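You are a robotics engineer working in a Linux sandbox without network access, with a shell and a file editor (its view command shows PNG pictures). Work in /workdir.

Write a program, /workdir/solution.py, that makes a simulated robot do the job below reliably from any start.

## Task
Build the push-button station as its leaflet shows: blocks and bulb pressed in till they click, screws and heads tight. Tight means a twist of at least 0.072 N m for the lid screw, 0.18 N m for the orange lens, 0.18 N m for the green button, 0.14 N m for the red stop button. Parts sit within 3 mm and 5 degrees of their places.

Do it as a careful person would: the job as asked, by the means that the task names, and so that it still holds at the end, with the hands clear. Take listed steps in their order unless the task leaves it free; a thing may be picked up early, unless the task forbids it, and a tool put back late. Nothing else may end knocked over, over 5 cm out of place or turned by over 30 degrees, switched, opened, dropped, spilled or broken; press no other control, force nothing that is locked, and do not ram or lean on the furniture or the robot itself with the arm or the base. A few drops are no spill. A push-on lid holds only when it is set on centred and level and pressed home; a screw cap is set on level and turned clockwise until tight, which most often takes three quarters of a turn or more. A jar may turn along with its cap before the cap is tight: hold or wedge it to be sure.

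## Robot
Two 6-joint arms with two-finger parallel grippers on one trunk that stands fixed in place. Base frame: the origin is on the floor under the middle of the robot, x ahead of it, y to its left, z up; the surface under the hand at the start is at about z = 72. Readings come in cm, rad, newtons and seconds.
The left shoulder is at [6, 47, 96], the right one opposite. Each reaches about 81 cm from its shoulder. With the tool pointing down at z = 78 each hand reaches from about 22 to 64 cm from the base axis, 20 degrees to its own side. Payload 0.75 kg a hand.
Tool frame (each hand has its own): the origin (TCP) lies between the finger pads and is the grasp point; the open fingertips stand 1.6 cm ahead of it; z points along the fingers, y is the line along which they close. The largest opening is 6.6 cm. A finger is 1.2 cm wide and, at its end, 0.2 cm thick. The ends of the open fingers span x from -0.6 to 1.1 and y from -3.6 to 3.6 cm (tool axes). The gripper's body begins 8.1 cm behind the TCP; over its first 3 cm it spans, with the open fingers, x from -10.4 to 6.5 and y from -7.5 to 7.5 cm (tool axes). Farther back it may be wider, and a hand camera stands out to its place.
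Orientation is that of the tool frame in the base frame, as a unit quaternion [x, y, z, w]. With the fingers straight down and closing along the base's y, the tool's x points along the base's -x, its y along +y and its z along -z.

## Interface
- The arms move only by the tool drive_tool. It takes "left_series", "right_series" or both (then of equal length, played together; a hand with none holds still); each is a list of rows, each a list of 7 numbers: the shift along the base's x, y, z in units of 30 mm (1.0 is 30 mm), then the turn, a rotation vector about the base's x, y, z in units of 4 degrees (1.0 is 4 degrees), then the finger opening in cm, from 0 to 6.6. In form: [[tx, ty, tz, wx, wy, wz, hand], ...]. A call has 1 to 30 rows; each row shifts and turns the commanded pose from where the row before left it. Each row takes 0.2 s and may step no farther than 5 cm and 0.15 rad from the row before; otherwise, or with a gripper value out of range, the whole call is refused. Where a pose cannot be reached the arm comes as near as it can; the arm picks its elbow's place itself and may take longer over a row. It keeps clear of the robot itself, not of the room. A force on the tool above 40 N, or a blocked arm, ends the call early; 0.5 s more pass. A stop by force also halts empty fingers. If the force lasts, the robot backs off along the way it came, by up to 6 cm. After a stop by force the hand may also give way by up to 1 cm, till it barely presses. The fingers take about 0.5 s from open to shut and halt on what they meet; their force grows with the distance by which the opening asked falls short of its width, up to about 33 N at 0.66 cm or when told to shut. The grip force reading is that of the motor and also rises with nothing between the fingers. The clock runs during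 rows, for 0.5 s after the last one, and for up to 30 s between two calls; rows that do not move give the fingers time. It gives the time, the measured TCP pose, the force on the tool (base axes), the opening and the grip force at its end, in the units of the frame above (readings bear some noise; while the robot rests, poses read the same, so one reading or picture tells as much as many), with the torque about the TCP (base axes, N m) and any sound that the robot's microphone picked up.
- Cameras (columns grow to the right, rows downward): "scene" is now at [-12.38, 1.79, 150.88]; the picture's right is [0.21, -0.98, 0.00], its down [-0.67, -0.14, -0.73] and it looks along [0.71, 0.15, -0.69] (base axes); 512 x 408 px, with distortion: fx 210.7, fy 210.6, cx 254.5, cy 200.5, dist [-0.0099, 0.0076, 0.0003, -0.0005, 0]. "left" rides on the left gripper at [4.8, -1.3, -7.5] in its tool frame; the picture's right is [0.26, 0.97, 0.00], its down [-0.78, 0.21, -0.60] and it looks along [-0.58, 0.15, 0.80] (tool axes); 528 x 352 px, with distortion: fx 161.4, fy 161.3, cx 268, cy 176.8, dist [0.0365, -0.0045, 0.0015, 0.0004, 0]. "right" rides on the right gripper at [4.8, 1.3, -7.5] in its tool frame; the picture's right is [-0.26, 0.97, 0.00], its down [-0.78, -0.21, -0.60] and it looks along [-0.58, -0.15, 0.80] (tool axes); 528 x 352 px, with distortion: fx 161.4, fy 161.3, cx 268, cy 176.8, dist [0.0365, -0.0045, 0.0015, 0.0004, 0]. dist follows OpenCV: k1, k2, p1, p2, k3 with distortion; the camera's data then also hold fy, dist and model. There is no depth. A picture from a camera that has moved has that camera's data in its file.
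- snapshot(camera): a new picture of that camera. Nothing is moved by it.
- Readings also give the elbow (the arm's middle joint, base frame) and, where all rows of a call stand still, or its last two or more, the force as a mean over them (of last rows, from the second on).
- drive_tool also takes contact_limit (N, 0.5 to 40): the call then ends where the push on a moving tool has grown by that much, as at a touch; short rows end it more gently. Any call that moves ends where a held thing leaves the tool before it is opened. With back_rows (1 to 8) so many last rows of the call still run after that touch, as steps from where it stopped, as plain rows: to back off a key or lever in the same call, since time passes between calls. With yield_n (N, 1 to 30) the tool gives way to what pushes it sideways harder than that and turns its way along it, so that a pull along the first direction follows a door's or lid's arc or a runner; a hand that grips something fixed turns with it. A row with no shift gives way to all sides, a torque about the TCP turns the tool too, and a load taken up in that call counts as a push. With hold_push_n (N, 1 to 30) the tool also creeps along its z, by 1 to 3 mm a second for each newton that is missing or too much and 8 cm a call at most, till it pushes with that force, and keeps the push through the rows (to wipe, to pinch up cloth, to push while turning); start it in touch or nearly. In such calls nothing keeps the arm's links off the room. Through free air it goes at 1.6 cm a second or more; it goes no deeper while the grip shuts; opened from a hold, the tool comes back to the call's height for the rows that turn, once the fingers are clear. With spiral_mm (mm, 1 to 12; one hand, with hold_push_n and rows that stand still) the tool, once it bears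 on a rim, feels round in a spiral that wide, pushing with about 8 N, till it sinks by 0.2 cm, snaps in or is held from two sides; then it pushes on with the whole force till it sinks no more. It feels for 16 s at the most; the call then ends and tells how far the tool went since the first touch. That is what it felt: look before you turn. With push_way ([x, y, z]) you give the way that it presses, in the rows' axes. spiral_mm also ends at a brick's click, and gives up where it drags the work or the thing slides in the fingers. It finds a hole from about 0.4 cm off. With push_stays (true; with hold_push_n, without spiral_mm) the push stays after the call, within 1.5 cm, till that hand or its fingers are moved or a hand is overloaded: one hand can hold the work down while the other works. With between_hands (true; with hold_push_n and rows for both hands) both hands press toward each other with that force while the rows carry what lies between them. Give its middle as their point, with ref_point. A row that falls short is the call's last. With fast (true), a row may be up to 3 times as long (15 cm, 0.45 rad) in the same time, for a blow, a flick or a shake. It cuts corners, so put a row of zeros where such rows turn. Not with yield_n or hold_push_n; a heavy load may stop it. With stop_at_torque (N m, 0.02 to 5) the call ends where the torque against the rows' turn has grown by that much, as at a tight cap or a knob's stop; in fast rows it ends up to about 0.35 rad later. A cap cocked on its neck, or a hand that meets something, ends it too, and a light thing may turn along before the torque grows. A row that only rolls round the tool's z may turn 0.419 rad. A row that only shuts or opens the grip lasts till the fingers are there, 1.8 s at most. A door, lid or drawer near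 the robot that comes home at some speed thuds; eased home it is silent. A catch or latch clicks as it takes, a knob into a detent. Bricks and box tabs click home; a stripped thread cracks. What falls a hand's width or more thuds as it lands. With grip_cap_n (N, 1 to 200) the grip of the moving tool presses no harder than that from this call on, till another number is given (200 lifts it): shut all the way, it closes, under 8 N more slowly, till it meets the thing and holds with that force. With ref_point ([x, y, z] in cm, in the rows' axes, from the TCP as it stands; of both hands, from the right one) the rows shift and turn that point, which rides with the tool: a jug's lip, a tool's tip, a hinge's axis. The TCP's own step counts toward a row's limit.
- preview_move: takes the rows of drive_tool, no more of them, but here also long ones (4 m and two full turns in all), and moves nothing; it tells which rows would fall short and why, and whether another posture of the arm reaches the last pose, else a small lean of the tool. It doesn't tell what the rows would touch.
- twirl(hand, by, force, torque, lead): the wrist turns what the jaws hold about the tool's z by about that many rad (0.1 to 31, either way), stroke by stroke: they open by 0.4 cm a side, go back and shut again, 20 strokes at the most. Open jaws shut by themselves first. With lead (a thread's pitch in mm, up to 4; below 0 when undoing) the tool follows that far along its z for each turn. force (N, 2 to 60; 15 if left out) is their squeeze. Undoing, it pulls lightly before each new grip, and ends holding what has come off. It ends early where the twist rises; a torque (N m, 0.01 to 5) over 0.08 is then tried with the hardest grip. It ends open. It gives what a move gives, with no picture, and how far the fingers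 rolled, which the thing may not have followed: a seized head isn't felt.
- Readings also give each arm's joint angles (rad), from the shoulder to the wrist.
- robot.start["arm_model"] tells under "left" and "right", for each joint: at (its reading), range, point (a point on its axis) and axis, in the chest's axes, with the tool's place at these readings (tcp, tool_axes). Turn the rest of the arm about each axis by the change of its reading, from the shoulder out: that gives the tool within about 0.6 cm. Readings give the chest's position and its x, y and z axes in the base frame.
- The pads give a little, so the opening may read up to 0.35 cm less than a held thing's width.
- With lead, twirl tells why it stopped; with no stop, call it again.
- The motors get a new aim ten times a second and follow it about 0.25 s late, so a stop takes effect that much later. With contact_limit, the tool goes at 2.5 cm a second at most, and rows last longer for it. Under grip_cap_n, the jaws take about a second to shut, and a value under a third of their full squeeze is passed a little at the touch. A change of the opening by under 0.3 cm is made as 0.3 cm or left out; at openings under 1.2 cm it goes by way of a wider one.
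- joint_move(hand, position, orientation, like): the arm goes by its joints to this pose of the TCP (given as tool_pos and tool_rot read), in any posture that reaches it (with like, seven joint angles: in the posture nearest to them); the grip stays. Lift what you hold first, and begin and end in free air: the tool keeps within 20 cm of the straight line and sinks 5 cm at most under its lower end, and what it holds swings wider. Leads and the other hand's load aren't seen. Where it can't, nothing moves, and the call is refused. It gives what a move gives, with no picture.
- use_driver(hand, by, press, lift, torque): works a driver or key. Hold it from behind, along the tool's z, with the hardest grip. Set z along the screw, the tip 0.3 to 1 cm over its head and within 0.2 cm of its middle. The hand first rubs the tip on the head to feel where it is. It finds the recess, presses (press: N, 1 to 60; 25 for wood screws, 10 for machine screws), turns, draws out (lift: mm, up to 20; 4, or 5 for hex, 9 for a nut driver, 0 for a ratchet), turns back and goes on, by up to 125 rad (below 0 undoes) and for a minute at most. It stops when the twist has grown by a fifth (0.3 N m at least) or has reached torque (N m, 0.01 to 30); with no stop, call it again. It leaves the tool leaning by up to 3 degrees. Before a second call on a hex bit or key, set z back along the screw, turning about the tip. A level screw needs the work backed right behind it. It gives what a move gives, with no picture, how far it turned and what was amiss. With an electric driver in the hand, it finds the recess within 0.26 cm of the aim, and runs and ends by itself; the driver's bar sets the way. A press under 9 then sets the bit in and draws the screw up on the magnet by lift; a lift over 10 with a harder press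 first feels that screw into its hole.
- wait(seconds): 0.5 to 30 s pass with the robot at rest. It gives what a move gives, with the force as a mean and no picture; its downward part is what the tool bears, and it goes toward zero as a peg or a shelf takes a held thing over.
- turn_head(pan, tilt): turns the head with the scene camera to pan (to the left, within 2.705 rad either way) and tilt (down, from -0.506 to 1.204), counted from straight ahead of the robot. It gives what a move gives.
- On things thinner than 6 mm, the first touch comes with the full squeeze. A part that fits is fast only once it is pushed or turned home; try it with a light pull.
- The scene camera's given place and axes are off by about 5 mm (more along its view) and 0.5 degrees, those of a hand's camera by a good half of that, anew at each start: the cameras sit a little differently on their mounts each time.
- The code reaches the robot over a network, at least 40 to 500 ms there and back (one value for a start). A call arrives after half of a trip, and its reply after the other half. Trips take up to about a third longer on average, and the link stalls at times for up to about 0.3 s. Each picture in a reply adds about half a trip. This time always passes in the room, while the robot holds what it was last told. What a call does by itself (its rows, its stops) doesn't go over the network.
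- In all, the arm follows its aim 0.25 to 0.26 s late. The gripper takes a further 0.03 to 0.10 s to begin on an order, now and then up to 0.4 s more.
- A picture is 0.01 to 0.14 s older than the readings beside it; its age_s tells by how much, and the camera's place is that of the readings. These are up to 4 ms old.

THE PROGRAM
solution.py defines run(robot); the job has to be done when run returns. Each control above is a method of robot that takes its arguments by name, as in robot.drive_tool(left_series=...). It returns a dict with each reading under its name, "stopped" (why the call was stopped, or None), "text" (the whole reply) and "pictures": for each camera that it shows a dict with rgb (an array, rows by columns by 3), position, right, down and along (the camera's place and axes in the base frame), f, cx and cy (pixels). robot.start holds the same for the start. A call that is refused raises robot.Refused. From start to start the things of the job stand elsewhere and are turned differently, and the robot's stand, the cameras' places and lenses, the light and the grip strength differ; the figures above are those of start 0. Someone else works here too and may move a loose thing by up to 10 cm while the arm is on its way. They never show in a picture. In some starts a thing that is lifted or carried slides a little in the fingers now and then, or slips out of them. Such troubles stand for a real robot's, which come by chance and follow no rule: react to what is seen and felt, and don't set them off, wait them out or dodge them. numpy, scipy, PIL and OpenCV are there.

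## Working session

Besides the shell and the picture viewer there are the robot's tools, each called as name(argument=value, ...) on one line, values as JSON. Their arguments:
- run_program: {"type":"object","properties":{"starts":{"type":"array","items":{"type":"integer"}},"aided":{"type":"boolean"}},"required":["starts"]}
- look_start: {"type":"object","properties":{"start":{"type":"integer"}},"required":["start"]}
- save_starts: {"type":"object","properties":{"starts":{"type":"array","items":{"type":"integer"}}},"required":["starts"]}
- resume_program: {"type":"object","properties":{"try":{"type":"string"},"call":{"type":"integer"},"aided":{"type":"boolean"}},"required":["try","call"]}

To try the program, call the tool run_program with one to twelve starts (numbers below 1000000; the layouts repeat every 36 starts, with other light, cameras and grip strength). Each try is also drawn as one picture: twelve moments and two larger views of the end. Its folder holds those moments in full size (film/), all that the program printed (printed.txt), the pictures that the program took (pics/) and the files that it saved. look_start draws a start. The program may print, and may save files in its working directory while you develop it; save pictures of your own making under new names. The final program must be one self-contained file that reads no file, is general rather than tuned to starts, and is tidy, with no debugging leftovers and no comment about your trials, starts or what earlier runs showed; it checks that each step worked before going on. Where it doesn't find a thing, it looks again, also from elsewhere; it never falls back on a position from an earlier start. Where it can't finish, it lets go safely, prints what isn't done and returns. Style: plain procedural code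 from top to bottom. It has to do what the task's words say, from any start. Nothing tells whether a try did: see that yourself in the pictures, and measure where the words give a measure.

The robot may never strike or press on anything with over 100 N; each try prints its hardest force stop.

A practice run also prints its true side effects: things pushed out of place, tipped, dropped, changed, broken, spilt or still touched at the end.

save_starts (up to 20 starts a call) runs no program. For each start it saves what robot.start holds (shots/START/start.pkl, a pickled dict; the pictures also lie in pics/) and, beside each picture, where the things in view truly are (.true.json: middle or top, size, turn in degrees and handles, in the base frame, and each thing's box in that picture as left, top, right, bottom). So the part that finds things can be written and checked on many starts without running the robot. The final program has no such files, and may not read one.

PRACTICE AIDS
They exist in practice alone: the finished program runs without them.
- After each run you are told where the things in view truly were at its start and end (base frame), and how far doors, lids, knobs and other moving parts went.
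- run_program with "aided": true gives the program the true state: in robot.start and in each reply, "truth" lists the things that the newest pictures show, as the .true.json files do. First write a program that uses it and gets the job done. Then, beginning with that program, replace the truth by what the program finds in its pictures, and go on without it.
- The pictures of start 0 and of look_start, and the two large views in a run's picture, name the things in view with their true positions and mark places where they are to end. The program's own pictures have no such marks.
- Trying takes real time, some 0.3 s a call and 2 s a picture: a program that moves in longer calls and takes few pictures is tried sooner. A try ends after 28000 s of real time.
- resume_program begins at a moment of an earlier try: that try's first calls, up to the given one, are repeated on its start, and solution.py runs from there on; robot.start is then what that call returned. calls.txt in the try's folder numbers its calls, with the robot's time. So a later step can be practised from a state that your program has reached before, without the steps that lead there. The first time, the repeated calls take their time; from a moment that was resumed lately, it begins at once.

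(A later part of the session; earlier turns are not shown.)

```bash
cd /workdir && cat src/86_* src/87_* src/88_* src/90_*
```

```text
# ---------------------------------------------------------------- tightening the heads

def upright_tool(arm, case, name, height, roll, point):
    """The pose of an upright tool, rolled by an angle, that has one of its points at a height over a part's place."""
    spot = apply(case, PARTS[name]["place"] + height * Z)
    return pointing(arm["hand"], spot, 0) @ pose(rot_z(roll)) @ shift(-point)


def turn_wrist(cell, arm, steps, torque, point=np.zeros(3)):
    """Turns the tool clockwise about one of its points. Returns after how many rad the twist rose to a torque, if at all."""
    command, start = forward(arm["hand"], arm["aim"]), arm["q"][5]
    aims = [joints_for(arm["hand"], command @ pose(rot_z(angle), point) @ shift(-point)) for angle in np.cumsum(steps)]
    stop = drive(cell, arm, aims, stop_at_torque=torque)
    return abs(arm["q"][5] - start) if stop and "torque" in stop else np.inf


def twist_head(cell, arm, name, steps, offset, torque):
    """Grips a head from above, its axis offset from the wrist's along the pads, and turns it. Returns as turn_wrist."""
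    _, height, width = HEADS[name]
    hold = name, height + FINGER_TIP, -sum(steps) / 2, offset * X
    travel(cell, arm, shift(3 * Z) @ upright_tool(arm, cell["poses"]["case"], *hold), width + 1.2)
    T = upright_tool(arm, sight_station(cell, photograph(cell, arm)), *hold)
    align(cell, arm, shift(0.4 * Z) @ T, TIPS, 0.07)
    lower(cell, arm, TIPS, apply(T, TIPS), give=0.3)
    grip(cell, arm)
    debug("gripped", cell, apply(inverse(T) @ tool_pose(arm), TIPS) - TIPS, arm["force"], arm["gap"])
    turned = turn_wrist(cell, arm, steps, torque) if abs(arm["gap"] - width) < 0.3 else np.inf
    debug("turned", cell, name, torque, turned, arm["moment"][2], arm["force"], arm["gap"], spy=arm)
    set_fingers(cell, arm, width + 1.2, 3)
    lift(cell, arm, 3.2)
    return turned


def tighten(cell, name):
    """Runs a head down and then twists it well past what is asked, till a new grip meets that twist at once."""
    arm, needed = cell["arms"]["right"], HEADS[name][0]
    make_way(cell, arm)
    for _ in range(12):
        if twist_head(cell, arm, name, [0.2] * 28, 0.1, 0.8 * needed) < np.inf:
            if any(twist_head(cell, arm, name, [0.1] * 16, 0.25, 1.25 * needed) < 0.8 for _ in range(2)):
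                break
    else:
        raise Setback(f"the {name} did not get tight")
    if not sits_well(name, measure_fit(cell, arm, name, cell["fitted"][name]), 0.1):
        raise Setback(f"the {name} is not screwed right down")
# ---------------------------------------------------------------- moving the station

def lane(start, end, margin):
    """The room that the case sweeps as it slides between two poses."""
    corners = filler((-5.5 - margin, 5.5 + margin), (-11.5 - margin, 11.5 + margin), (-1, 3))["solids"][0][0]
    return hull(np.vstack([apply(start, corners), apply(end, corners)]))


def within(shape, points):
    return any(((points @ planes[:, :3].T + planes[:, 3]).max(1) < 0).any() for _, planes in shape["solids"])


def in_the_way(cell):
    swept = moved(join(*cell["lanes"]), cell["poses"]["board"])
    return [name for name, T in cell["poses"].items() if name in KIT and name not in cell["fitted"]
            and screw_hole(cell, name, T[:3, 3]) is None and within(swept, apply(T, PARTS[name]["corners"]))]


def plan_route(cell):
    """The case's poses on the board on its way round the screws' holder, to where the right hand can stand upright over it."""
    board = cell["poses"]["board"]
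    stops = [shift((-8.3, y, 0)) for y in range(-1, -25, -1)]
    near = [T for T in stops if np.linalg.norm((apply(board @ T, SCREW_SPAN * Y) - shoulder("right"))[:2]) < 53]
    return {"home": inverse(board) @ cell["poses"]["case"], "corner": stops[0], "berth": (near or stops[-1:])[0]}


def clear_route(cell):
    """Puts aside the parts that lie on the case's way."""
    search(cell, survey(cell))
    route = cell["route"] = plan_route(cell)
    cell["lanes"] = [lane(route["corner"], route[end], 2) for end in ("home", "berth")]
    debug("berth", cell, route["berth"][:3, 3], in_the_way(cell))
    for name in in_the_way(cell):
        goals = [T for T, _ in resting_places(cell, relief(cell, [name]), PARTS[name])]
        put_down(cell, *fetch(cell, name, [T for T in goals if T[2, 2] > 0.9] or goals))
    cell["lanes"] = []


def slide_case(cell, stop):
    """Takes the case by one end and slides it to a stop of its route."""
    start, goal, grips = cell["poses"]["case"], cell["poses"]["board"] @ cell["route"][stop], grips_of(STATION)
    way = difference(goal, start)
    if hypot(*way[:2]) < 1.5 and abs(way[5]) < radians(6):
        return
    path = np.array([nudge(start, share * way) for share in np.linspace(0, 1, 5)])
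    room = relief(cell, ["case", *cell["fitted"]])
    outward = np.where(grips[0][:, 1, 3] * grips[0][:, 1, 2] < -1, grips[2], np.inf)
    costs = np.array([holding_costs(arm, room, path, grips).mean(0) + outward for arm in cell["arms"].values()])
    if not np.isfinite(costs.min()):
        raise Setback("the case is out of reach")
    hand, best = np.unravel_index(costs.argmin(), costs.shape)
    arm, hold = list(cell["arms"].values())[hand], grips[0][best]
    make_way(cell, arm)
    travel(cell, arm, start @ hold @ shift(-7 * Z), 6.6)
    start = sight_station(cell, photograph(cell, arm))
    T = start @ hold
    align(cell, arm, T @ shift(-5 * Z), TIPS, 0.1, -T[:3, 2])
    lower(cell, arm, TIPS, apply(T, TIPS), -T[:3, 2], 0.8)
    grip(cell, arm)
    debug("casegrip", cell, arm["hand"], costs.min(), arm["gap"], T[:3, 2], difference(tool_pose(arm), T))
    if abs(arm["gap"] - 5.8) > 0.35 or tool_pose(arm)[2, 3] > T[2, 3] + 0.7:
        raise Setback("the case was not gripped")
    command = tool_pose(arm)
    hold = inverse(start) @ command
    for gain in (1, 0.7, 0.6, 0.5, 0.5):
        step = difference(goal @ hold, tool_pose(arm)) * (1, 1, 0, 0, 0, 1)
        debug("slide", cell, step, arm["force"], tool_pose(arm)[2, 3] - (goal @ hold)[2, 3])
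        if np.linalg.norm(step[:2]) < 0.7:
            break
        shares = np.linspace(0, gain, int(np.linalg.norm(step[:2]) / 0.5) + 3)[1:]
        follow(cell, arm, [readings_for(arm, nudge(command, share * step)) for share in shares], push=4 * Z)
        command = nudge(command, gain * step)
    send(cell, arm, [arm["q"] + sag(arm["hand"], arm["q"])] * 2)
    T = tool_pose(arm)
    move_station(cell, T @ inverse(hold))
    set_fingers(cell, arm, 6.6, 3)
    shift_command(cell, arm, [-k * T[:3, 2] for k in range(1, 8)])
    view, board = photograph(cell, arm), cell["poses"]["board"]
    cell["poses"]["board"] = fit([view], BOARD, board, lying_near(board, 0.5, 1), (6, 3, 2), solids_about(cell, ["board"]))[0]
    off = difference(sight_station(cell, view), goal)
    debug("slid", cell, off, difference(cell["poses"]["board"], board))
    if hypot(*off[:2]) > 1.8 or abs(off[5]) > radians(8):
        raise Setback("the case did not slide to its place")
# ---------------------------------------------------------------- the screwdriver

def pivot(turn):
    """A turn about the spot between the pads, in the tool's frame."""
    return pose(rot(turn), PADS) @ shift(-PADS)


def turn_between(a, b):
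    """The least turn that takes one direction to another."""
    return unit(np.cross(a, b) + 1e-9 * Y) * acos(np.clip(unit(a) @ unit(b), -1, 1))


def swing_driver(cell, arm, way):
    """Stands the screwdriver on its point and swings the hand round the handle, till it points a given way in the fingers."""
    for count in range(6):
        point = arm["in hand"][:3, 3]
        turn = turn_between(way, point)
        debug("slant", cell, turn, arm["in hand"][:3, 2], point, arm["gap"])
        if np.linalg.norm(turn) < (0.06 if count == 0 else 0.008 * count + 0.015):
            return
        swings = np.array([pivot(part) for part in np.linspace(0, turn + 0.03 * unit(turn), int(np.linalg.norm(turn) / 0.05) + 4)])
        arcs = np.array([standing(*spot, yaw) @ inverse(arm["in hand"]) @ swings
                         for spot in free_spots(cell, relief(cell), 2) for yaw in np.radians(range(0, 360, 15))])
        start = arcs[posture_cost(readings_for(arm, arcs)).sum(1).argmin(), 0]
        travel(cell, arm, shift(4 * Z) @ start)
        align(cell, arm, shift(Z) @ start, point, 0.3)
        lower(cell, arm, point, apply(start, point) - Z)
        start = tool_pose(arm)
        drive(cell, arm, [arm["aim"]] * 2, grip_cap_n=12)
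        follow(cell, arm, readings_for(arm, start @ swings), push=-8 * Z)
        drive(cell, arm, [arm["aim"]] * 2, grip_cap_n=200)
        debug("swung", cell, arm["force"], difference(tool_pose(arm), start @ swings[-1]))
        swung = turn_between(point, apply(inverse(tool_pose(arm)) @ start, point))
        arm["as gripped"] = arm["in hand"] = pivot(swung) @ arm["in hand"]
        lift(cell, arm, 4)
        look_at_hand(cell, arm)
    raise Setback("the screwdriver did not turn in the fingers")


def take_driver(cell):
    """Picks the screwdriver up at a slant, with the fingers toward its point."""
    name, grips = "screwdriver", grips_of(DRIVER)
    locate(cell, name)
    poses, arm = np.array(alike(DRIVER, cell["poses"][name])), cell["arms"]["right"]
    slants = np.array([turn_between(Z, inverse(G)[:3, 3])[1] for G in grips[0]])
    costs = holding_costs(arm, relief(cell, [name]), poses, grips) + np.where(slants > 0, slants, np.inf)
    if not np.isfinite(costs.min()):
        raise Setback("the screwdriver is out of reach")
    start, best = np.unravel_index(costs.argmin(), costs.shape)
    debug("drivergrip", cell, costs.min(), slants[best])
    pick(cell, name, {"arm": arm, "from": poses[start], "grip": grips[0][best], "width": grips[1][best]})
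    cell.setdefault("driver's rest", (poses[start], inverse(grips[0][best])[:3, 3]))
    return arm


def twist_screw(cell, arm, name, steps, torque, press):
    """Sets the screwdriver on a screw, presses and turns it. Returns as turn_wrist."""
    swing_driver(cell, arm, Z)
    hold = name, SCREW_LENGTH, -sum(steps) / 2
    for offset in FEELING[1:6]:
        travel(cell, arm, shift(4 * Z) @ upright_tool(arm, cell["poses"]["case"], *hold, arm["in hand"][:3, 3]))
        view, held = look_at_hand(cell, arm)
        point = arm["in hand"][:3, 3]
        if not held or point[2] < 15:
            raise Setback("the screwdriver has slid in the fingers")
        T = shift((*2 * offset, 0)) @ upright_tool(arm, sight_station(cell, view), *hold, point)
        align(cell, arm, shift(1.1 * Z) @ T, point, 0.06)
        height = lower(cell, arm, point, apply(T, point) - 0.6 * Z, give=0.22, gently=True) - 0.6
        debug("seton", cell, apply(tool_pose(arm), point) - apply(T, point), arm["force"], point)
        if height > -0.33:
            send(cell, arm, [arm["aim"] + bearing(arm, -share * press * Z) for share in (0.4, 0.7, 1)])
            debug("pressed", cell, apply(tool_pose(arm), point) - apply(T, point), arm["force"])
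            turned = turn_wrist(cell, arm, steps, torque, point)
            debug("turned", cell, name, torque, turned, arm["moment"][2], arm["force"], apply(tool_pose(arm), point) - apply(T, point), spy=arm)
            glide(cell, arm, shift(4 * Z) @ tool_pose(arm))
            return turned
        lift(cell, arm, 4)
    raise Setback(f"the screwdriver did not find the {name}")


def drive_screw(cell, arm, name):
    """Runs a screw down and then twists it well past what is asked, till a new stroke meets that twist at once."""
    for _ in range(10):
        if twist_screw(cell, arm, name, [0.14] * 40, 1.4 * SCREW_TWIST, 5) < np.inf:
            if twist_screw(cell, arm, name, [0.08] * 30, 1.8 * SCREW_TWIST, 8) < np.inf:
                return
    raise Setback(f"the {name} did not get tight")


def lay_driver_down(cell, arm):
    rest, way = cell["driver's rest"]
    swing_driver(cell, arm, way)
    put_down(cell, arm, rest)


def drive_screws(cell):
    arm = take_driver(cell)
    for name in SCREWS:
        drive_screw(cell, arm, name)
    lay_driver_down(cell, arm)
    for name in SCREWS:
        if not sits_well(name, measure_fit(cell, arm, name, cell["fitted"][name]), 0.05):
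            raise Setback(f"the {name} is not screwed right down")


def put_driver_back(cell):
    """Sees to it that the screwdriver lies as it lay."""
    name, rest = "screwdriver", cell["driver's rest"][0]
    for _ in range(3):
        locate(cell, name)
        if np.linalg.norm(middle_of(cell, name) - apply(rest, DRIVER["middle"])) < 3 and cell["poses"][name][:3, 2] @ rest[:3, 2] > 0.95:
            return
        put_down(cell, *fetch(cell, name, [rest]))
    raise Setback("the screwdriver did not stay in its place")
# ---------------------------------------------------------------- the job

def list_steps():
    """The steps of the job in the leaflet's order, each as its wording, its action and the action's arguments."""
    steps = []
    for name in KIT:
        steps.append((f"fit the {name}", install, name))
        if name == "lid":
            steps += [("clear the case's way", clear_route), ("pull the case near", slide_case, "corner"),
                      ("slide the case to the right", slide_case, "berth")]
        if name == SCREWS[-1]:
            steps += [("tighten the screws", drive_screws), ("put the screwdriver back", put_driver_back)]
        if name in HEADS:
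            steps.append((f"tighten the {name}", tighten, name))
    return steps + [("slide the case to the middle", slide_case, "corner"), ("push the case back", slide_case, "home")]


def free_hands(cell):
    """Lays aside what the hands hold and lifts them clear."""
    for arm in cell["arms"].values():
        if arm["holds"] and arm["gap"] > 0.2:
            lift(cell, arm, 4)
            look_at_hand(cell, arm)
            if arm["holds"] == "screwdriver" and "driver's rest" in cell:
                lay_driver_down(cell, arm)
            else:
                lay_aside(cell, arm)
        elif tool_pose(arm)[2, 3] < BOARD_TOP + 15:
            set_fingers(cell, arm, max(arm["opening"], arm["gap"] + 1), 3)
            lift(cell, arm, 6)
        arm["holds"] = None


def attempt(cell, action, *arguments, tries=6):
    """Does something, beginning it anew after a setback. Returns whether it worked."""
    for count in range(tries):
        try:
            if count:
                free_hands(cell)
            if count > 1 or cell["lost"]:
                search(cell, survey(cell))
                cell["lost"] = False
            action(cell, *arguments)
            return True
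        except (Setback, cell["robot"].Refused) as trouble:
            print(f"Setback: {trouble}")
            debug("SETBACK", cell, trouble)
    return False


def stand_clear(cell):
    free_hands(cell)
    for arm in cell["arms"].values():
        park(cell, arm)


def new_cell(robot):
    cell = {"robot": robot, "arms": {hand: new_arm(hand) for hand in SIDE}, "poses": {}, "fitted": {}, "done": [],
            "leads": {}, "clicks": 0, "lanes": [], "lost": True}
    take_readings(cell, robot.start)
    return cell


def run(robot):
    cell, steps = new_cell(robot), list_steps()
    while steps and attempt(cell, *steps[0][1:]):
        steps.pop(0)
    if len(steps) > 2 and "route" in cell and attempt(cell, free_hands):
        if all(attempt(cell, *step[1:]) for step in steps[-2:]):
            del steps[-2:]
    attempt(cell, stand_clear)
    for step in steps:
        print(f"Not done: {step[0]}")
```

```bash
cd /workdir && cat src/50_survey* src/60_finding*
```

```text
# ---------------------------------------------------------------- survey and calibration

def pointing(hand, place, tilt, swing=0.0, roll=0.0):
    """A tool pose whose fingers lean by tilt, away from the shoulder and then swung aside (degrees)."""
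    x, y = (np.asarray(place) - shoulder(hand))[:2]
    swing = radians(swing) * SIDE[hand]
    return pose(rot_z(atan2(y, x) + swing) @ rot_y(-radians(tilt)) @ DOWN @ rot_z(swing + radians(roll) * SIDE[hand]), place)


def viewpoint(cell, arm, spot, ahead, tilt=0.0, swing=0.0, roll=0.0):
    """A tool pose that points at a spot from a distance; it leans or stands back as far as reach and room ask."""
    room, cloud = relief(cell)["wide"], np.vstack([finger_points(6.6), BODY_POINTS])
    for _ in range(60):
        T = pointing(arm["hand"], spot, tilt, swing, roll) @ shift(-ahead * Z)
        q = readings_for(arm, T)
        if q[2] < 0.6 or q[1] > 1.15:
            tilt, swing, ahead = min(tilt + 3, 50), 0.9 * swing, ahead + (tilt == 50)
        elif clearance(room, T, cloud) < 1.5:
            ahead += 1
        else:
            break
    return T


def park(cell, arm):
    T = pointing(arm["hand"], (38, 46 * SIDE[arm["hand"]], 100), 10)
    if np.linalg.norm(difference(T, tool_pose(arm))[:3]) > 6:
        travel(cell, arm, T)


def make_way(cell, arm):
    """Parks the other arm."""
    park(cell, next(other for other in cell["arms"].values() if other is not arm))


def find_case(view):
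    """Roughly where a view from the head shows the case's grey base amid the board's wood."""
    xs, ys = np.meshgrid(np.arange(15, 85, 0.5), np.arange(-45, 45, 0.5), indexing="ij")
    ground = sample(view["rgb"].astype(np.float32), project(view, np.stack([xs, ys, 0 * xs + 74.5], -1))[0]) + 8
    warmth = np.log(ground[..., 0] / ground[..., 2])
    wood = np.where(warmth > np.median(warmth[warmth > 0.3]) + 0.35, 0.25, warmth.clip(0.15, 0.5))
    guesses = []
    for yaw in np.radians(np.arange(-30, 31, 10)):
        grid = np.abs(np.stack(np.meshgrid(*[np.arange(-16, 16.1, 0.5)] * 2, indexing="ij"), -1) @ rot_z(yaw)[:2, :2])
        inside, around = (grid < (5.5, 11.5)).all(-1), (grid < (8, 14.5)).all(-1)
        around &= ~inside
        score = cv2.filter2D(wood, -1, (around / around.sum() - inside / inside.sum()).astype(np.float32))
        guesses.append((score.max(), standing(xs.flat[score.argmax()], ys.flat[score.argmax()], BOARD_TOP, yaw)))
    return max(guesses, key=lambda guess: guess[0])[1]


def find_leaflet(view, board):
    """Roughly where a view from the head shows the bright leaflet behind the board."""
    edges = LEAFLET["edges"][::2]
    inward = unit(np.cross(edges[:, 6:9], edges[:, 3:6]))
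    poses = np.array([board @ standing(x, y, TABLE - BOARD_TOP, radians(yaw))
                      for x, y, yaw in product(range(18, 38), range(-26, 27), range(-24, 25, 4))])
    brightness = view["rgb"].min(2).astype(np.float32)
    inside, outside = (sample(brightness, project(view, apply(poses, edges[:, :3] + k * inward))[0]) for k in (0.8, -0.8))
    return poses[(inside - outside).clip(-30, 60).mean(1).argmax()]


def find_station(cell):
    """Rough places of the case, the board and the leaflet, from the head's camera."""
    poses = cell["poses"]
    for tilt in (0.9, 1.05, 0.75):
        take_readings(cell, cell["robot"].turn_head(pan=0.0, tilt=tilt))
        view = view_of(cell["robot"].snapshot(camera="scene")["pictures"]["scene"])
        guesses = [find_case(view)] + [poses[name] for name in poses if name == "case"]
        case, case_found, _ = best_fit([fit([view], station_shape(cell), T, lying_near(T, 1, 5), (4, 3, 2)) for T in guesses])
        guesses = [case @ shift(-4 * X)] + [poses[name] for name in poses if name == "board"]
        board, board_found, _ = best_fit([fit([view], BOARD, T, lying_near(T, 2, 5), (8, 4, 2)) for T in guesses])
        if case_found > 0.3 and board_found > 0.3:
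            poses.update(board=board, leaflet=find_leaflet(view, board))
            move_station(cell, case)
            return
    raise Setback("the case was not found")


def lying_near(T, shift_sd, turn_sd):
    return near_pose(T, (shift_sd, shift_sd, 0.01), (0.05, 0.05, turn_sd))


def survey_poses(cell, arm):
    """Poses from which a hand sees its side of the bench."""
    side, board = SIDE[arm["hand"]], cell["poses"]["board"]
    stops = [(-12, 38, 20, 0, 0, 0), (2, 40, 20, 0, 0, 60), (15, 35, 20, 10, 0, -20), (15, 20, 19, 10, 0, -30),
             (13, 4, 19, 20, 0, -40), (0, 20, 19, 0, 0, 40), (-13, 20, 19, 0, 0, -30), (-13, 2, 19, 0, 0, -50)]
    return [viewpoint(cell, arm, apply(board, (x, y * side, 0)), *rest) for x, y, *rest in stops]


def calibration_poses(cell, arm):
    """Poses from which a hand sees the case, with its wrist bent and rolled in many ways."""
    side, case = SIDE[arm["hand"]], cell["poses"]["case"]
    stops = [(-7, -4, 11, 35, -60, -60), (-7, 8, 9, 0, 0, -150), (3, 7, 10, 35, 70, -70), (5, -4, 10, 40, 0, 0),
             (-1, 1, 10, 20, 0, 80), (-12, 14, 10, -20, 0, 150)]
    return [viewpoint(cell, arm, apply(case, (x, y * side, 4)), *rest) for x, y, *rest in stops]


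def close_poses(cell, arm, spot, without=()):
    """Poses from which a hand sees a spot from near by and from three sides, as free from other things as can be."""
    others, choices = solids_about(cell, without), []
    for turn in (0, 45, -45, 90, -90):
        poses = [viewpoint(cell, arm, spot, 6, tilt, swing - turn, turn - swing) for tilt, swing in ((15, 70), (0, 0), (15, -70))]
        eyes = [(T @ MOUNT[arm["hand"]])[:3, 3] for T in poses]
        choices.append((sum(hidden(eye, spot + np.array([X, -X, Y, -Y]) + 0.6 * Z, others).sum() for eye in eyes), poses))
        if not choices[-1][0]:
            break
    return min(choices, key=lambda choice: choice[0])[1]


def look_from(cell, arm, poses):
    make_way(cell, arm)
    views = []
    for T in poses:
        travel(cell, arm, T, 6.6)
        views.append(photograph(cell, arm))
    return views


def camera_offset(hand, views):
    """How the camera sits on its mount, from the outline of the open fingers in the mean of several pictures."""
    view = {**views[0], "tone": np.mean([v["tone"] for v in views], axis=0), "camera": MOUNT[hand], "solids": []}
    outline = moved({**fingers(view["gap"]), "solids": []}, inverse(MOUNT[hand]))
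    starts = [shift((x, y, z)) @ MOUNT[hand] for x in (-0.3, 0.3) for y in (-0.3, 0.3) for z in (-0.7, 0, 0.7)]
    fits = [fit([view], outline, T, near_pose(MOUNT[hand], 0.5, 0.2), (24, 12, 5, 2)) for T in starts]
    T = best_fit(fits)[0]
    return difference(MOUNT[hand] @ inverse(T) @ MOUNT[hand], MOUNT[hand])


def locate_camera(view, scene):
    """The pose of a camera that may be some degrees off, from the edges of the scene; and the share found."""
    camera = view["camera"]
    seen = moved(scene, inverse(camera))
    turns = [(0, 0, 0), (1, 1, 1), (1, -1, -1), (-1, 1, -1), (-1, -1, 1)]
    fits = [fit([view], seen, camera @ pose(rot(0.04 * np.array(turn))), near_pose(camera, 1, 5), (14, 8, 4, 2))
            for turn in turns]
    T, found, _ = best_fit(fits)
    return camera @ inverse(T) @ camera, found


def camera_slopes(view, errors):
    """How the camera of a view is nudged by each of its arm's errors."""
    here = camera_at(view["hand"], errors, view["q"])
    return np.stack([difference(camera_at(view["hand"], errors + 1e-5 * axis, view["q"]), here) / 1e-5
                     for axis in np.eye(17)], axis=1)


def calibrate(cell, arm, views):
    """Finds an arm's errors from its pictures of the board and the case."""
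    hand, poses = arm["hand"], cell["poses"]
    expected, spread = np.r_[np.zeros(11), camera_offset(hand, views)], np.r_[ERROR_SPREAD[:11], [1e-4] * 6]
    scene = join(moved(BOARD, poses["board"]), moved(station_shape(cell), poses["case"]))
    located = [(view, *locate_camera(place_view(view, expected), scene)) for view in views]
    trust = 1 / np.r_[[0.15] * 3, [0.006] * 3]
    slopes = np.array([camera_slopes(view, expected) * trust[:, None] for view in views])
    misses = np.array([difference(camera, view["camera"]) * trust for view, camera, _ in located])
    weights = quality = np.array([found ** 4 for _, _, found in located]) / 0.6 ** 4
    for _ in range(8):
        normal = np.einsum("n,nij,nik->jk", weights, slopes, slopes) + np.diag(spread ** -2.0)
        change = np.linalg.solve(normal, np.einsum("n,nij,ni->j", weights, slopes, misses))
        weights = quality / (1 + ((misses - slopes @ change) ** 2).mean(1))
    arm["errors"] = expected + change


def adjust_together(cell, views):
    """Refines both arms' errors and the places of board and case on all edges. Returns the lesser share found."""
    spread = np.r_[ERROR_SPREAD[:11], ERROR_SPREAD[:11], [0.7, 0.7, 0.03] * 2]
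    columns = {"left": slice(0, 11), "right": slice(11, 22), "board": slice(22, 25), "case": slice(25, 28)}
    arms, poses, shapes = cell["arms"], cell["poses"], {"board": BOARD, "case": station_shape(cell)}
    for reach in (5, 3, 2, 2):
        evidence = []
        for view in views:
            errors = arms[view["hand"]]["errors"]
            by_errors = camera_slopes(place_view(view, errors), errors)[:, :11]
            for name, shape in shapes.items():
                slopes, *rest = edge_evidence(view, shape, poses[name], reach)
                lever = np.cross(poses[name][:3, 3] - view["camera"][:3, 3], slopes[:, :3])
                wide = np.zeros((len(slopes), len(spread)))
                wide[:, columns[view["hand"]]] = -np.c_[slopes[:, :3], slopes[:, 3:] + lever] @ by_errors
                wide[:, columns[name]] = slopes[:, [0, 1, 5]]
                evidence.append((wide, *rest))
        known = np.r_[arms["left"]["errors"][:11], arms["right"]["errors"][:11], np.zeros(6)] / spread
        step = best_step(evidence, 3 * known, np.diag(3 / spread), reach)[0]
        for hand, arm in arms.items():
            arm["errors"][:11] += step[columns[hand]]
        for name in shapes:
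            poses[name] = nudge(poses[name], np.insert(step[columns[name]], 2, [0, 0, 0]))
    move_station(cell, poses["case"])
    for view in views:
        place_view(view, arms[view["hand"]]["errors"])
    return min(edges_found(views, shape, poses[name]) for name, shape in shapes.items())


def survey(cell):
    """Looks over the whole bench with both hands, to calibrate them and to place the station. Returns the pictures."""
    arms, poses = cell["arms"].values(), cell["poses"]
    for arm in arms:
        park(cell, arm)
    for afresh in ("case" not in poses, True, True):
        if afresh:
            find_station(cell)
        views = []
        for arm in arms:
            own = look_from(cell, arm, survey_poses(cell, arm) + calibration_poses(cell, arm))
            if afresh:
                calibrate(cell, arm, own)
            park(cell, arm)
            views += own
        found = adjust_together(cell, views)
        debug("survey", cell, found, dump=views)
        if found > 0.4:
            poses["leaflet"] = fit(views, LEAFLET, poses["leaflet"], lying_near(poses["leaflet"], 1, 3), (12, 6, 3))[0]
            return views
    raise Setback("the arms could not be calibrated")
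# ---------------------------------------------------------------- finding loose parts
# A colour is log(red / green), log(blue / green) and log(brightness), each taken against the board's wood
# in the same light; then the spread of these three.

COLOURS = {"wood": (0, 0, -0.05, 0.04, 0.06, 0.35), "mat": (-0.24, 0.3, -0.06, 0.05, 0.06, 0.13),
           "white": (-0.2, 0.31, 0.35, 0.05, 0.06, 0.2), "black": (-0.19, 0.3, -0.95, 0.07, 0.09, 0.3),
           "red": (0.85, 0.22, -0.8, 0.22, 0.1, 0.5), "green": (-0.9, -0.18, 0.1, 0.2, 0.15, 0.5),
           "orange": (0.36, -0.5, -0.2, 0.08, 0.3, 0.5), "yellow": (0, -0.85, 0.1, 0.05, 0.3, 0.5),
           "cream": (-0.13, -0.05, 0.15, 0.035, 0.06, 0.3)}
CONFUSED = [{"steel", "white"}, {"steel", "black"}, {"cream", "white"}, {"cream", "yellow"}, {"orange", "red"}]
PATCH, OUTLINE = 72, 44
POSSIBLE, LIKELY, SURE = 0.18, 0.28, 0.42


def on_bench(cell, points):
    local = apply(inverse(cell["poses"]["board"]), points)
    return (local[..., 0] > -19) & (local[..., 0] < 30) & (np.abs(local[..., 1] - 2) < 53)


def tints(cell, view):
    """For each colour, how likely each pixel of a view is to show it (0 to 255)."""
    if "tints" in view:
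        return view["tints"]
    red, green, blue = np.log(cv2.GaussianBlur(view["rgb"].astype(np.float32), (0, 0), 0.6) + 10).transpose(2, 0, 1)
    features = np.array([red - green, blue - green, green])
    coarse = features[:, 2::4, 2::4].copy()
    ground = on_level(view, np.indices(coarse.shape[1:]).reshape(2, -1).T[:, ::-1] * 4 + 2, BOARD_TOP)
    local = np.abs(apply(inverse(cell["poses"]["board"]), ground)).reshape(*coarse.shape[1:], 3)
    on_board = (local < (16.2, 36.7, 1)).all(-1)
    covered, on_case = (hidden(view["camera"][:3, 3], ground, solids, 0).reshape(on_board.shape)
                        for solids in (view["solids"] + solids_about(cell, [*PARTS, "case"]), solids_of(cell, "case")))
    bare = on_bench(cell, ground).reshape(on_board.shape) & ~covered & ~on_case
    coarse[:2, ~on_board] -= np.float32(COLOURS["mat"][:2])[:, None]
    cast = np.median(coarse[:2, bare | (bare.sum() < 100)], axis=1)[:, None, None]
    weight = np.float32(bare & (np.abs(coarse[:2] - cast).sum(0) < 0.15)) + 1e-4
    for _ in range(2):
        shade = cv2.GaussianBlur(coarse[2] * weight, (0, 0), 4) / cv2.GaussianBlur(weight, (0, 0), 4)
        weight /= 1 + ((coarse[2] - shade) / 0.12) ** 2
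    features[:2] -= cast
    features[2] -= cv2.resize(shade, green.shape[::-1])
    odds = {}
    for colour, numbers in COLOURS.items():
        mean, spread = np.float32(numbers).reshape(2, 3, 1, 1)
        odds[colour] = (1 + (((features - mean) / spread) ** 2).sum(0) / 6) ** -5 / np.sqrt(spread.prod())
    odds["mat"] *= cv2.resize(np.float32(1.01 - on_board), green.shape[::-1])
    total = sum(odds.values())
    odds["steel"] = odds["white"] + odds["black"]
    view["tints"] = {colour: np.uint8(255 * (1.5 * part / total - 0.3).clip(0, 1)) for colour, part in odds.items()}
    view["tints"]["open"] = cv2.resize(cv2.erode(np.uint8(255 * ~covered), None), green.shape[::-1])
    return view["tints"]


def clear_views(views, spot, others, count):
    """The nearest views that have a free sight of a spot."""
    probes = spot + 1.2 * np.array([X, -X, Y, -Y, 0.5 * Z])
    rated = []
    for view in views:
        eye = view["camera"][:3, 3]
        seen = (in_picture(view, *project(view, probes)) & ~hidden(eye, probes, view["solids"] + others)).mean()
        if seen > 0.5:
            rated.append((np.linalg.norm(eye - spot) / seen ** 2, view))
    return [view for _, view in sorted(rated, key=lambda entry: entry[0])[:count]]


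def backdrop(cell, name):
    """The known solids in two lists: those that could be taken for a part by their colour, and the others."""
    own, alike, unlike = PARTS[name]["colour"], list(DECK["solids"]), []
    for other in cell["poses"].keys() - {name}:
        for k, solid in enumerate(solids_of(cell, other)):
            colour = own
            if other in PARTS:
                colour = PARTS[other]["colour"] if PARTS[other]["paint"][k][1] else "steel"
            elif other == "case":
                colour = "black" if k else "white"
            (alike if colour == own or {colour, own} in CONFUSED else unlike).append(solid)
    return alike, unlike


def telling(cell, view, part, points, solids, margin):
    """At which points a part would stand out in a view against its backdrop, and at which against the bare bench."""
    eye = view["camera"][:3, 3]
    ground = eye + (points - eye) * ((BOARD_TOP + 0.02 + margin - eye[2]) / np.minimum(points[:, 2:] - eye[2], -0.1))
    alike, unlike = first_hit(eye, ground, view["solids"] + solids[0], -margin), first_hit(eye, ground, solids[1], -margin)
    gap = np.linalg.norm(points - eye, axis=1) - unlike * np.linalg.norm(ground - eye, axis=1)
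    clear = on_bench(cell, ground) & (alike >= unlike) & ((unlike == 1) | (gap < 0.7 * part["radius"]))
    return clear, clear & (unlike == 1)


def patch_of(cell, view, part, spot, solids):
    """The part's colours in a view, on a square that faces the camera around a spot."""
    eye = view["camera"][:3, 3]
    along = unit(spot - eye)
    right = unit(np.cross(view["camera"][:3, 1], along))
    axes, step = np.array([right, np.cross(along, right), along]), part["radius"] / 17
    points = spot + (np.indices((PATCH, PATCH)).reshape(2, -1).T[:, ::-1] - PATCH / 2) * step @ axes[:2]
    pixels, depth = project(view, points.reshape(PATCH, PATCH, 3))
    known, bare = (mask.reshape(PATCH, PATCH) & in_picture(view, pixels, depth, 1)
                   for mask in telling(cell, view, part, points, solids, 0))
    own, grey = (sample(tints(cell, view)[colour], pixels) * mask / np.float32(255)
                 for colour, mask in ((part["colour"], known), ("steel", bare)))
    layers = np.dstack([np.maximum(own, 0.35 * grey), np.maximum(grey, 0.35 * own), known - own])
    return {"eye": eye, "axes": axes, "spot": spot, "scale": np.linalg.norm(spot - eye) / step, "layers": layers,
            "coloured": own.sum()}


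def in_patch(patch, points):
    local = (points - patch["eye"]) @ patch["axes"].T
    return local[..., :2] / local[..., 2:] * patch["scale"]


def silhouettes(patch, part, poses):
    """For each pose, where a patch would show the part's colour, and where its other materials."""
    drawn = np.zeros((len(poses), OUTLINE, OUTLINE, 2), np.float32)
    placed = [apply(poses, corners) for corners, _ in part["paint"]]
    polygons = [np.int32((0.97 * in_patch(patch, corners) + OUTLINE / 2) * 16) for corners in placed]
    for k, order in enumerate(np.argsort([-corners.mean(1) @ patch["axes"][2] for corners in placed], axis=0).T):
        for j in order:
            cv2.fillConvexPoly(drawn[k], cv2.convexHull(polygons[j][k]), (1, 0) if part["paint"][j][1] else (0, 1), shift=4)
    return drawn


def overlap(patches, part, poses, shifts):
    """How well the part's outline covers its colours (0 to 1), at each pose moved by each shift."""
    common, either = 0, 30
    for patch in patches:
        corners = np.rint(in_patch(patch, patch["spot"] + shifts) + (PATCH - OUTLINE) / 2).clip(0, PATCH - OUTLINE)
        windows = np.array([patch["layers"][y:y + OUTLINE, x:x + OUTLINE] for x, y in corners.astype(int)])
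        drawn = silhouettes(patch, part, poses)
        common += np.tensordot(drawn, windows[..., :2], ((1, 2, 3),) * 2)
        either += np.tensordot(drawn[..., 0] + drawn[..., 1], windows[..., 2], ((1, 2),) * 2) + patch["coloured"]
    return common / either


def upright(up):
    """The least rotation that turns a direction upward."""
    return rot(unit(np.cross(up, Z) + 1e-9 * Y) * acos(np.clip(up[2], -1, 1)))


def resting(part, R, spot, level):
    """The pose of a part that is turned by R, with its middle over a spot and its lowest point at a level."""
    x, y = spot[:2] - (R @ part["middle"])[:2]
    return pose(R, (x, y, level - (part["corners"] @ R[2]).min()))


def turned_up(part, ups):
    """Rotations that bring each of a part's directions upward, in all the turns in which it looks different."""
    return [rot_z(2 * pi * k / 24) @ upright(up) for up in ups for k in range(24 // part["turns"] if abs(up[2]) > 0.999 else 24)]


def ways_to_lie(cell, part, spot):
    """Poses in which a part may lie near a spot: on the board, on the mat or across the step between them."""
    board = cell["poses"]["board"]
    local = apply(inverse(board), spot)[:2]
    beyond = np.abs(local) - (16.5, 37)
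    edge = np.cross(Z, board[:3, beyond.argmax()]) * np.sign(local[beyond.argmax()])
    grounds = [(0, BOARD_TOP)] * int(beyond.max() < 1.5) + [(0, TABLE)] * int(beyond.max() > 0)
    grounds += [(radians(14), TABLE), (radians(28), TABLE)] * int(-1 < beyond.max() < 3)
    return [resting(part, rot(tilt * edge) @ R, spot, level) for tilt, level in grounds for R in turned_up(part, part["rests"])]


def ways_to_lodge(cell, name, spot):
    """Poses in which a part may have lodged on what stands at a spot, if anything does."""
    part, heights = PARTS[name], relief(cell, [name])["fine"]
    if height_at(heights, spot + 0.5 * np.array([X, -X, Y, -Y])).max() < BOARD_TOP + 0.3:
        return []
    ups = unit([up for up in product((-1, 0, 1), repeat=3) if any(up) and (part["turns"] < ROUND or up[0] >= 0 == up[1])])
    poses = np.array([resting(part, R, spot, BOARD_TOP) for R in turned_up(part, ups)])
    poses[:, 2, 3] -= clearance(heights, poses, part["shape"]["edges"][::3, :3])
    return list(poses)


def screw_hole(cell, name, spot):
    """The hole of the screws' holder that lies at a spot, if the part is a screw."""
    holes = apply(cell["poses"]["board"], SCREW_HOLES)
    return next((hole for hole in holes if name in SCREWS and np.linalg.norm((hole - spot)[:2]) < 1), None)


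def in_sight(views, part, T, others):
    """1 if most of a part at T would be seen in one of the views, less if it would be hidden or inside other things."""
    points = apply(T, part["shape"]["edges"][::5, :3])
    return min(1.3 * max(1 - hidden(view["camera"][:3, 3], points, others, 0.2).mean() for view in views), 1)


def recognise(cell, views, name, spot):
    """The pose near a spot that best fits a part, and its score (0 to 1)."""
    part, others, hole = PARTS[name], solids_about(cell, [name]), screw_hole(cell, name, spot)
    views = clear_views(views, spot if hole is None else hole, others, 3)
    if not views:
        return None, 0
    if hole is not None:
        T = standing(*hole[:2], BOARD_TOP)
        return fit(views, SCREW, T, near_pose(T, (0.2, 0.2, 0.05), 0.5), (5, 3, 2), others)[:2]
    solids, lodged = backdrop(cell, name), ways_to_lodge(cell, name, spot)
    patches = [patch_of(cell, view, part, spot, solids) for view in views]
    poses = ways_to_lie(cell, part, spot) + lodged + [T for other, T in cell["poses"].items() if other == name and lodged]
    shifts = np.array(list(product(range(-7, 8), range(-7, 8), (-4, 0) if lodged else [0]))) * part["radius"] / 10
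    scores = overlap(patches, part, np.array(poses), shifts)
    results, tried = [(None, 0)], []
    for k in np.argsort(-scores.max(1))[:60]:
        T = shift(shifts[scores[k].argmax()]) @ poses[k]
        fresh = all(np.linalg.norm(difference(T, other)[3:]) > 0.4 for other in tried)
        if len(tried) < (10 if lodged else 4) and scores[k].max() > max(0.25, scores.max() - 0.1) and fresh:
            tried.append(T)
            level = (part["rests"] @ T[2, :3]).max() > 0.999
            for height_sd, tilt_sd, belief in [(0.04, 0.3, 1)] * int(level) + [(0.3, 8, 0.88 if level else 0.95)]:
                prior = near_pose(T, (*[0.2 + part["radius"] / 20] * 2, height_sd), (tilt_sd, tilt_sd, 8))
                T, found, _ = fit(views, part["shape"], T, prior, (int(3 + part["radius"]), 4, 2, 2), others)
                covered = overlap(patches, part, T[None], np.zeros((1, 3)))[0, 0]
                belief *= in_sight(views, part, T, others) * (0.85 if name.endswith("plate") and T[2, 2] < 0 else 1)
                results.append((T, belief * covered ** 0.6 * found))
    return best_fit(results)


def likely_spots(cell, views, name, count):
    """The spots of the bench at which the views agree most on a part's colour."""
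    part, solids = PARTS[name], backdrop(cell, name)
    plan = np.stack(np.meshgrid(np.arange(-18.5, 29, 0.5), np.arange(-50, 55, 0.5), [0], indexing="ij"), -1)[:, :, 0]
    points = apply(cell["poses"]["board"], plan)
    heights = relief(cell, ["leaflet", *(PARTS.keys() - cell["fitted"].keys())])["fine"]
    points[..., 2] = cv2.blur(height_at(heights, points), (3, 3)) + part["lying height"]
    votes, weights = 0, 0.3
    for view in views:
        pixels, depth = project(view, points)
        weight = (25 / np.linalg.norm(points - view["camera"][:3, 3], axis=-1).clip(22)) ** 3
        weight *= in_picture(view, pixels, depth) * sample(tints(cell, view)["open"], pixels) / 255
        vote = weight * sample(tints(cell, view)[part["colour"]], pixels) / 255
        vote[vote > 0.01] *= telling(cell, view, part, points[vote > 0.01], solids, 0.25)[0]
        votes, weights = votes + vote, weights + weight
    size = 0.6 * np.ptp(part["corners"][:, :2], axis=0).mean()
    agreement = cv2.GaussianBlur(votes / weights, (0, 0), size) - 1.5 * cv2.GaussianBlur(votes / weights, (0, 0), 2.5 * size)
    spots = []
    for _ in range(count):
        spots.append(points.reshape(-1, 3)[agreement.argmax()])
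        agreement[np.linalg.norm((points - spots[-1])[..., :2], axis=-1) < max(3, size)] = -1
    return spots


def note_part(cell, views, name, T):
    """Keeps the pose of a part. The lid's ends are alike but for its ribs."""
    if name == "lid":
        T = max((T, T @ pose(rot_z(pi))), key=lambda turned: edges_found(views, join(RIBS, {**LID, "edges": LID["edges"][:0]}), turned))
    cell["poses"][name] = T


def search(cell, views):
    """Looks all over the views for the parts that are still loose. Keeps, as leads, other spots where each might be."""
    loose = [name for name in PARTS if name not in cell["fitted"] and name not in cell["done"]]
    for name in loose:
        cell["poses"].pop(name, None)
    for name in sorted(loose, key=lambda name: (name.endswith("plate"), -PARTS[name]["radius"])):
        taken = [middle_of(cell, other) for other in loose if other in cell["poses"]]
        usual = [apply(cell["poses"]["board"], spot) for spot in USUAL_SPOTS.get(name, [])]
        finds = []
        for spot in usual + likely_spots(cell, views, name, 7):
            if all(np.linalg.norm((spot - other)[:2]) > 1.8 for other in taken) and all(find[1] < SURE for find in finds):
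                finds.append((*recognise(cell, views, name, spot), spot))
        finds.sort(key=lambda find: -find[1])
        if finds and finds[0][1] > POSSIBLE:
            note_part(cell, views, name, finds[0][0])
            finds = [find for find in finds[1:] if find[1] > POSSIBLE]
        cell["leads"][name] = [spot for _, _, spot in finds[:3]]


def middle_of(cell, name):
    return apply(cell["poses"][name], PARTS[name]["middle"])


def nearest_arm(cell, spot):
    return cell["arms"]["left" if spot[1] > 0 else "right"]


def inspect(cell, name, spot):
    """Takes a close look for a part at a spot. Returns its pose, the score and the pictures."""
    arm = nearest_arm(cell, spot)
    views = look_from(cell, arm, close_poses(cell, arm, spot, [name]))
    T, score = recognise(cell, views, name, spot)
    debug("inspect", cell, views[1], PARTS[name]["shape"], shift(spot) if T is None else T, name, score, spot, dump=views)
    return T, score, views


def locate(cell, name):
    """Measures where a loose part lies. If it is not where it was, the whole bench is searched anew."""
    for enough in (LIKELY, POSSIBLE):
        if enough == POSSIBLE:
            search(cell, survey(cell))
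        best = (None, 0, [])
        for spot in ([middle_of(cell, name)] if name in cell["poses"] else []) + cell["leads"].pop(name, []):
            if best[1] < SURE:
                best = best_fit([best, inspect(cell, name, spot)])
        if best[1] > enough:
            return note_part(cell, best[2], name, best[0])
    raise Setback(f"the {name} was not found")
```

```bash
cd /workdir/dev && cat s7.py && cat h1.py p1.py m.py | head -60 && cat base.py && ls ../runs | tail -8 && du -sh ../runs && df -h /workdir | tail -1
```

```text
from h1 import *
def blade_end(view, T):
    """The pixel at which the screwdriver's blade stops standing out from both its sides."""
    point, back = project(view, apply(T, [0 * Z, 3 * Z]))[0]
    along = unit(point - back)
    steps = np.arange(-12, 14, 0.25)
    line = point + steps[None, :, None] * along
    left, middle, right = (sample(view["tone"], line + k * along[::-1] * (1, -1))[0] for k in (-4, 0, 4))
    contrast = np.sqrt(((middle - left) * (middle - right)).sum(1).clip(0))
    level = 0.5 * np.median(contrast[:20])
    return line[0, np.cumsum(contrast.clip(0, 2 * level) - level).argmax()], contrast
def fit_driver(view, in_hand, others):
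    tool, pads = view["tool"], shift(PADS)
    def prior_for(start, end=None):
        def prior(T):
            held = difference(inverse(tool) @ T @ inverse(start) @ pads, pads) / (0.2, 0.1, 0.3, 0.04, 0.1, 0.02)
            return held if end is None else np.r_[held, (project(view, T[:3, 3])[0] - end) / 0.1]
        return prior
    T, found, _ = best_fit([fit([view], SCREWDRIVER, tool @ s, prior_for(s), (8, 4, 2, 2), others) for s in [in_hand @ shift(k * Z) for k in (0, 0.4)]])
    end, c = blade_end(view, T)
    T2, found2, _ = fit([view], SCREWDRIVER, T, prior_for(inverse(tool) @ T, end), (4, 2, 2), others)
    return T, found, T2, found2, c
if __name__=='__main__':
  ims=[]
  run,lo,hi=sys.argv[1],int(sys.argv[2]),int(sys.argv[3])
  ns=[int(f.split('/')[-1][:4]) for f in sorted(glob.glob(f'/workdir/runs/{run}/dbg/*station.pkl'))]; ns=[n for n in ns if lo<=n<=hi]; z=None
  for n in ns:
    v,T0=ld(run,n,'hand'); H=inverse(v['tool'])@T0
    if z: H=H@shift((H[2,3]-z)*Z)
    T,f,T2,f2,c=fit_driver(v,H,[]); z=(inverse(v['tool'])@T2)[2,3]
    print(n,v['gap'],(inverse(v['tool'])@T0)[:3,3],(inverse(v['tool'])@T)[:3,3],round(f,2),(inverse(v['tool'])@T2)[:3,3],round(f2,2))
    ims.append(draw(v,[(detail(SCREWDRIVER,0,.1),T2)],sc=6,crop=(apply(T,0*Z),20),text=str(n)))
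    ims.append(cv2.resize(draw(v,[(SCREWDRIVER,T2)],sc=2,crop=(apply(T,17.5*Z),120)),(240,240),interpolation=cv2.INTER_AREA))
  grid(ims[:36],6)
from base import *
def ld(run,n,tag):
    v,T=pickle.load(open(f'/workdir/runs/{run}/dbg/{n:04d}_{tag}.pkl','rb')); v['tone']=light_of(v['rgb']); return v,T
if __name__=='__main__':
    v0,T0=ld('017_start1',108,'hand'); H=inverse(v0['tool'])@T0; print('pads in part',apply(inverse(H),TIPS))
    v,_=ld('017_start1',111,'hand'); res=[]; t0=time.process_time()
    for x,z,a in product((-.5,0,.5),(-.5,0,.5),(-.4,0,.4)):
        B=shift(TIPS+(x,0,z))@pose(rot_y(a))@shift(-TIPS)@H
        pr=lambda T:difference(inverse(v['tool'])@T@inverse(B)@shift(TIPS),shift(TIPS))/np.r_[.3,.03,.3,.03,.2,.03]
        T,f,l=fit([v],LAMP_BLOCK,v['tool']@B,pr,(8,4,2,2)); res.append((f,l,difference(inverse(v['tool'])@T@inverse(H)@shift(TIPS),shift(TIPS)),T))
    res.sort(key=lambda r:-r[0]); print(time.process_time()-t0)
    for r in res[:10]: print(round(r[0],2),round(r[1]),r[2],apply(inverse(r[3])@v['tool'],TIPS))
    print('gravity in tool',v0['tool'][2,:3],v['tool'][2,:3])
from h1 import *
def lda(run,n,tag):
    vs,cell,a,truth=pickle.load(open(f'/workdir/runs/{run}/dbg/{n:04d}_{tag}_all.pkl','rb'))
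    for v in vs: v['tone']=light_of(v['rgb'])
    return vs,cell,a,truth
if __name__=='__main__':
    run,n=sys.argv[1],int(sys.argv[2]); vs,cell,a,truth=lda(run,n,'inspect'); name,spot=a[0],a[2]
    T,sc=recognise(cell,vs,name,spot); print(name,sc,T); cell['poses'][name]=T; p=PARTS[name]
    room=relief(cell,[name]); g=grips_of(p)
    for arm in cell['arms'].values():
        c=holding_costs(arm,room,np.array(alike(p,T)),g); print(arm['hand'],len(g[0]),np.isfinite(c).sum(),c.min())
    im=np.uint8(((room['fine']-72)*60).clip(0,255)); c=((spot[:2]-MAP_CORNER)/MAP_STEP).astype(int)
    im=cv2.resize(im[max(c[0]-50,0):c[0]+50,c[1]-50:c[1]+50][::-1,::-1],(360,360),interpolation=0)
    grid([draw(v,[(p['shape'],T)],sc=3,crop=(spot,60)) for v in vs]+[np.dstack([im]*3)],4)
import sys,glob,cv2,numpy as np
from base import grid
run=sys.argv[1]; lo,hi=int(sys.argv[2]),int(sys.argv[3]); tags=sys.argv[4].split(',') if len(sys.argv)>4 and sys.argv[4] else None; sz=int(sys.argv[5]) if len(sys.argv)>5 else 300
fs=[f for f in sorted(glob.glob(f'/workdir/runs/{run}/dbg/*.png')) if lo<=int(f.split('/')[-1][:4])<=hi and (not tags or f.split('_')[-1][:-4] in tags)]
grid([cv2.resize(cv2.imread(f),(sz,sz),interpolation=cv2.INTER_AREA) for f in fs[:30]],min(len(fs),1500//sz))
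import glob,os,sys,pickle,time,json
os.environ.setdefault('OPENBLAS_NUM_THREADS','1')
for _f in sorted(glob.glob(os.environ.get('SRC','/workdir/src')+'/*.py')): exec(compile(open(_f).read(),_f,'exec'))
np.set_printoptions(precision=3,suppress=True,linewidth=200)
def rawview(pic):
    rgb=pic['rgb'].astype(np.float32)
    return dict(rgb=rgb,tone=cv2.GaussianBlur(255*(rgb/255)**2.2,(0,0),0.5),lens=np.array([[pic['f'],0,pic['cx']],[0,pic['fy'],pic['cy']],[0,0,1.]]),dist=np.array(pic['dist'],float),
        camera=pose(Rotation.from_matrix(np.c_[pic['right'],pic['down'],pic['along']]).as_matrix(),pic['position']),solids=[])
def draw(view,items,sc=2,crop=None,text='',flip=True,gamma=0.75):
    "items: (shape,T[,colour[,others]]); crop: (point3d, half)"
    im=(255*(np.clip(view['rgb'][...,::-1],0,255)/255.)**gamma).astype(np.uint8)
    o=np.zeros(2)
    if crop is not None:
        c=project(view,crop[0])[0] if len(crop[0])==3 else np.array(crop[0]); hw=np.ones(2,int)*crop[1]
        o=np.round(c-hw); im=cv2.warpAffine(im,np.float32([[1,0,-o[0]],[0,1,-o[1]]]),tuple(int(k) for k in 2*hw))
    im=cv2.resize(im,None,fx=sc,fy=sc,interpolation=cv2.INTER_CUBIC)
    for it in items:
        sh,T=it[:2]; col=it[2] if len(it)>2 else (255,255,0)
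        e=sh['edges'][visible_edges(view,sh,T,it[3] if len(it)>3 else ())]
        if not len(e): continue
        for u in project(view,apply(T,e[:,:3]))[0]:
            u=((u-o)+0.5)*sc-0.5
            cv2.circle(im,(int(round(u[0]*8)),int(round(u[1]*8))),5 if sc<3 else 8,col,-1,cv2.LINE_AA,3)
    if flip and view['rgb'].shape[0]==352: im=im[::-1,::-1].copy()
    for k,t in enumerate(text.split('\n')): cv2.putText(im,t,(4,14+14*k),0,0.45,(0,255,255),1)
    return im
def grid(ims,cols,out='/workdir/v/a.png'):
    H=max(i.shape[0] for i in ims);W=max(i.shape[1] for i in ims);R=(len(ims)+cols-1)//cols
    o=np.zeros((R*H,cols*W,3),np.uint8)
    for k,i in enumerate(ims): o[k//cols*H:k//cols*H+i.shape[0],k%cols*W:k%cols*W+i.shape[1]]=i
    cv2.imwrite(out,o)
030_start0
031_start0
032_start0
033_start0
034_start0
034_start12
034_start34
034_start9
4.9G	../runs
/dev/vda        252G  6.8G   75G   9% /
```

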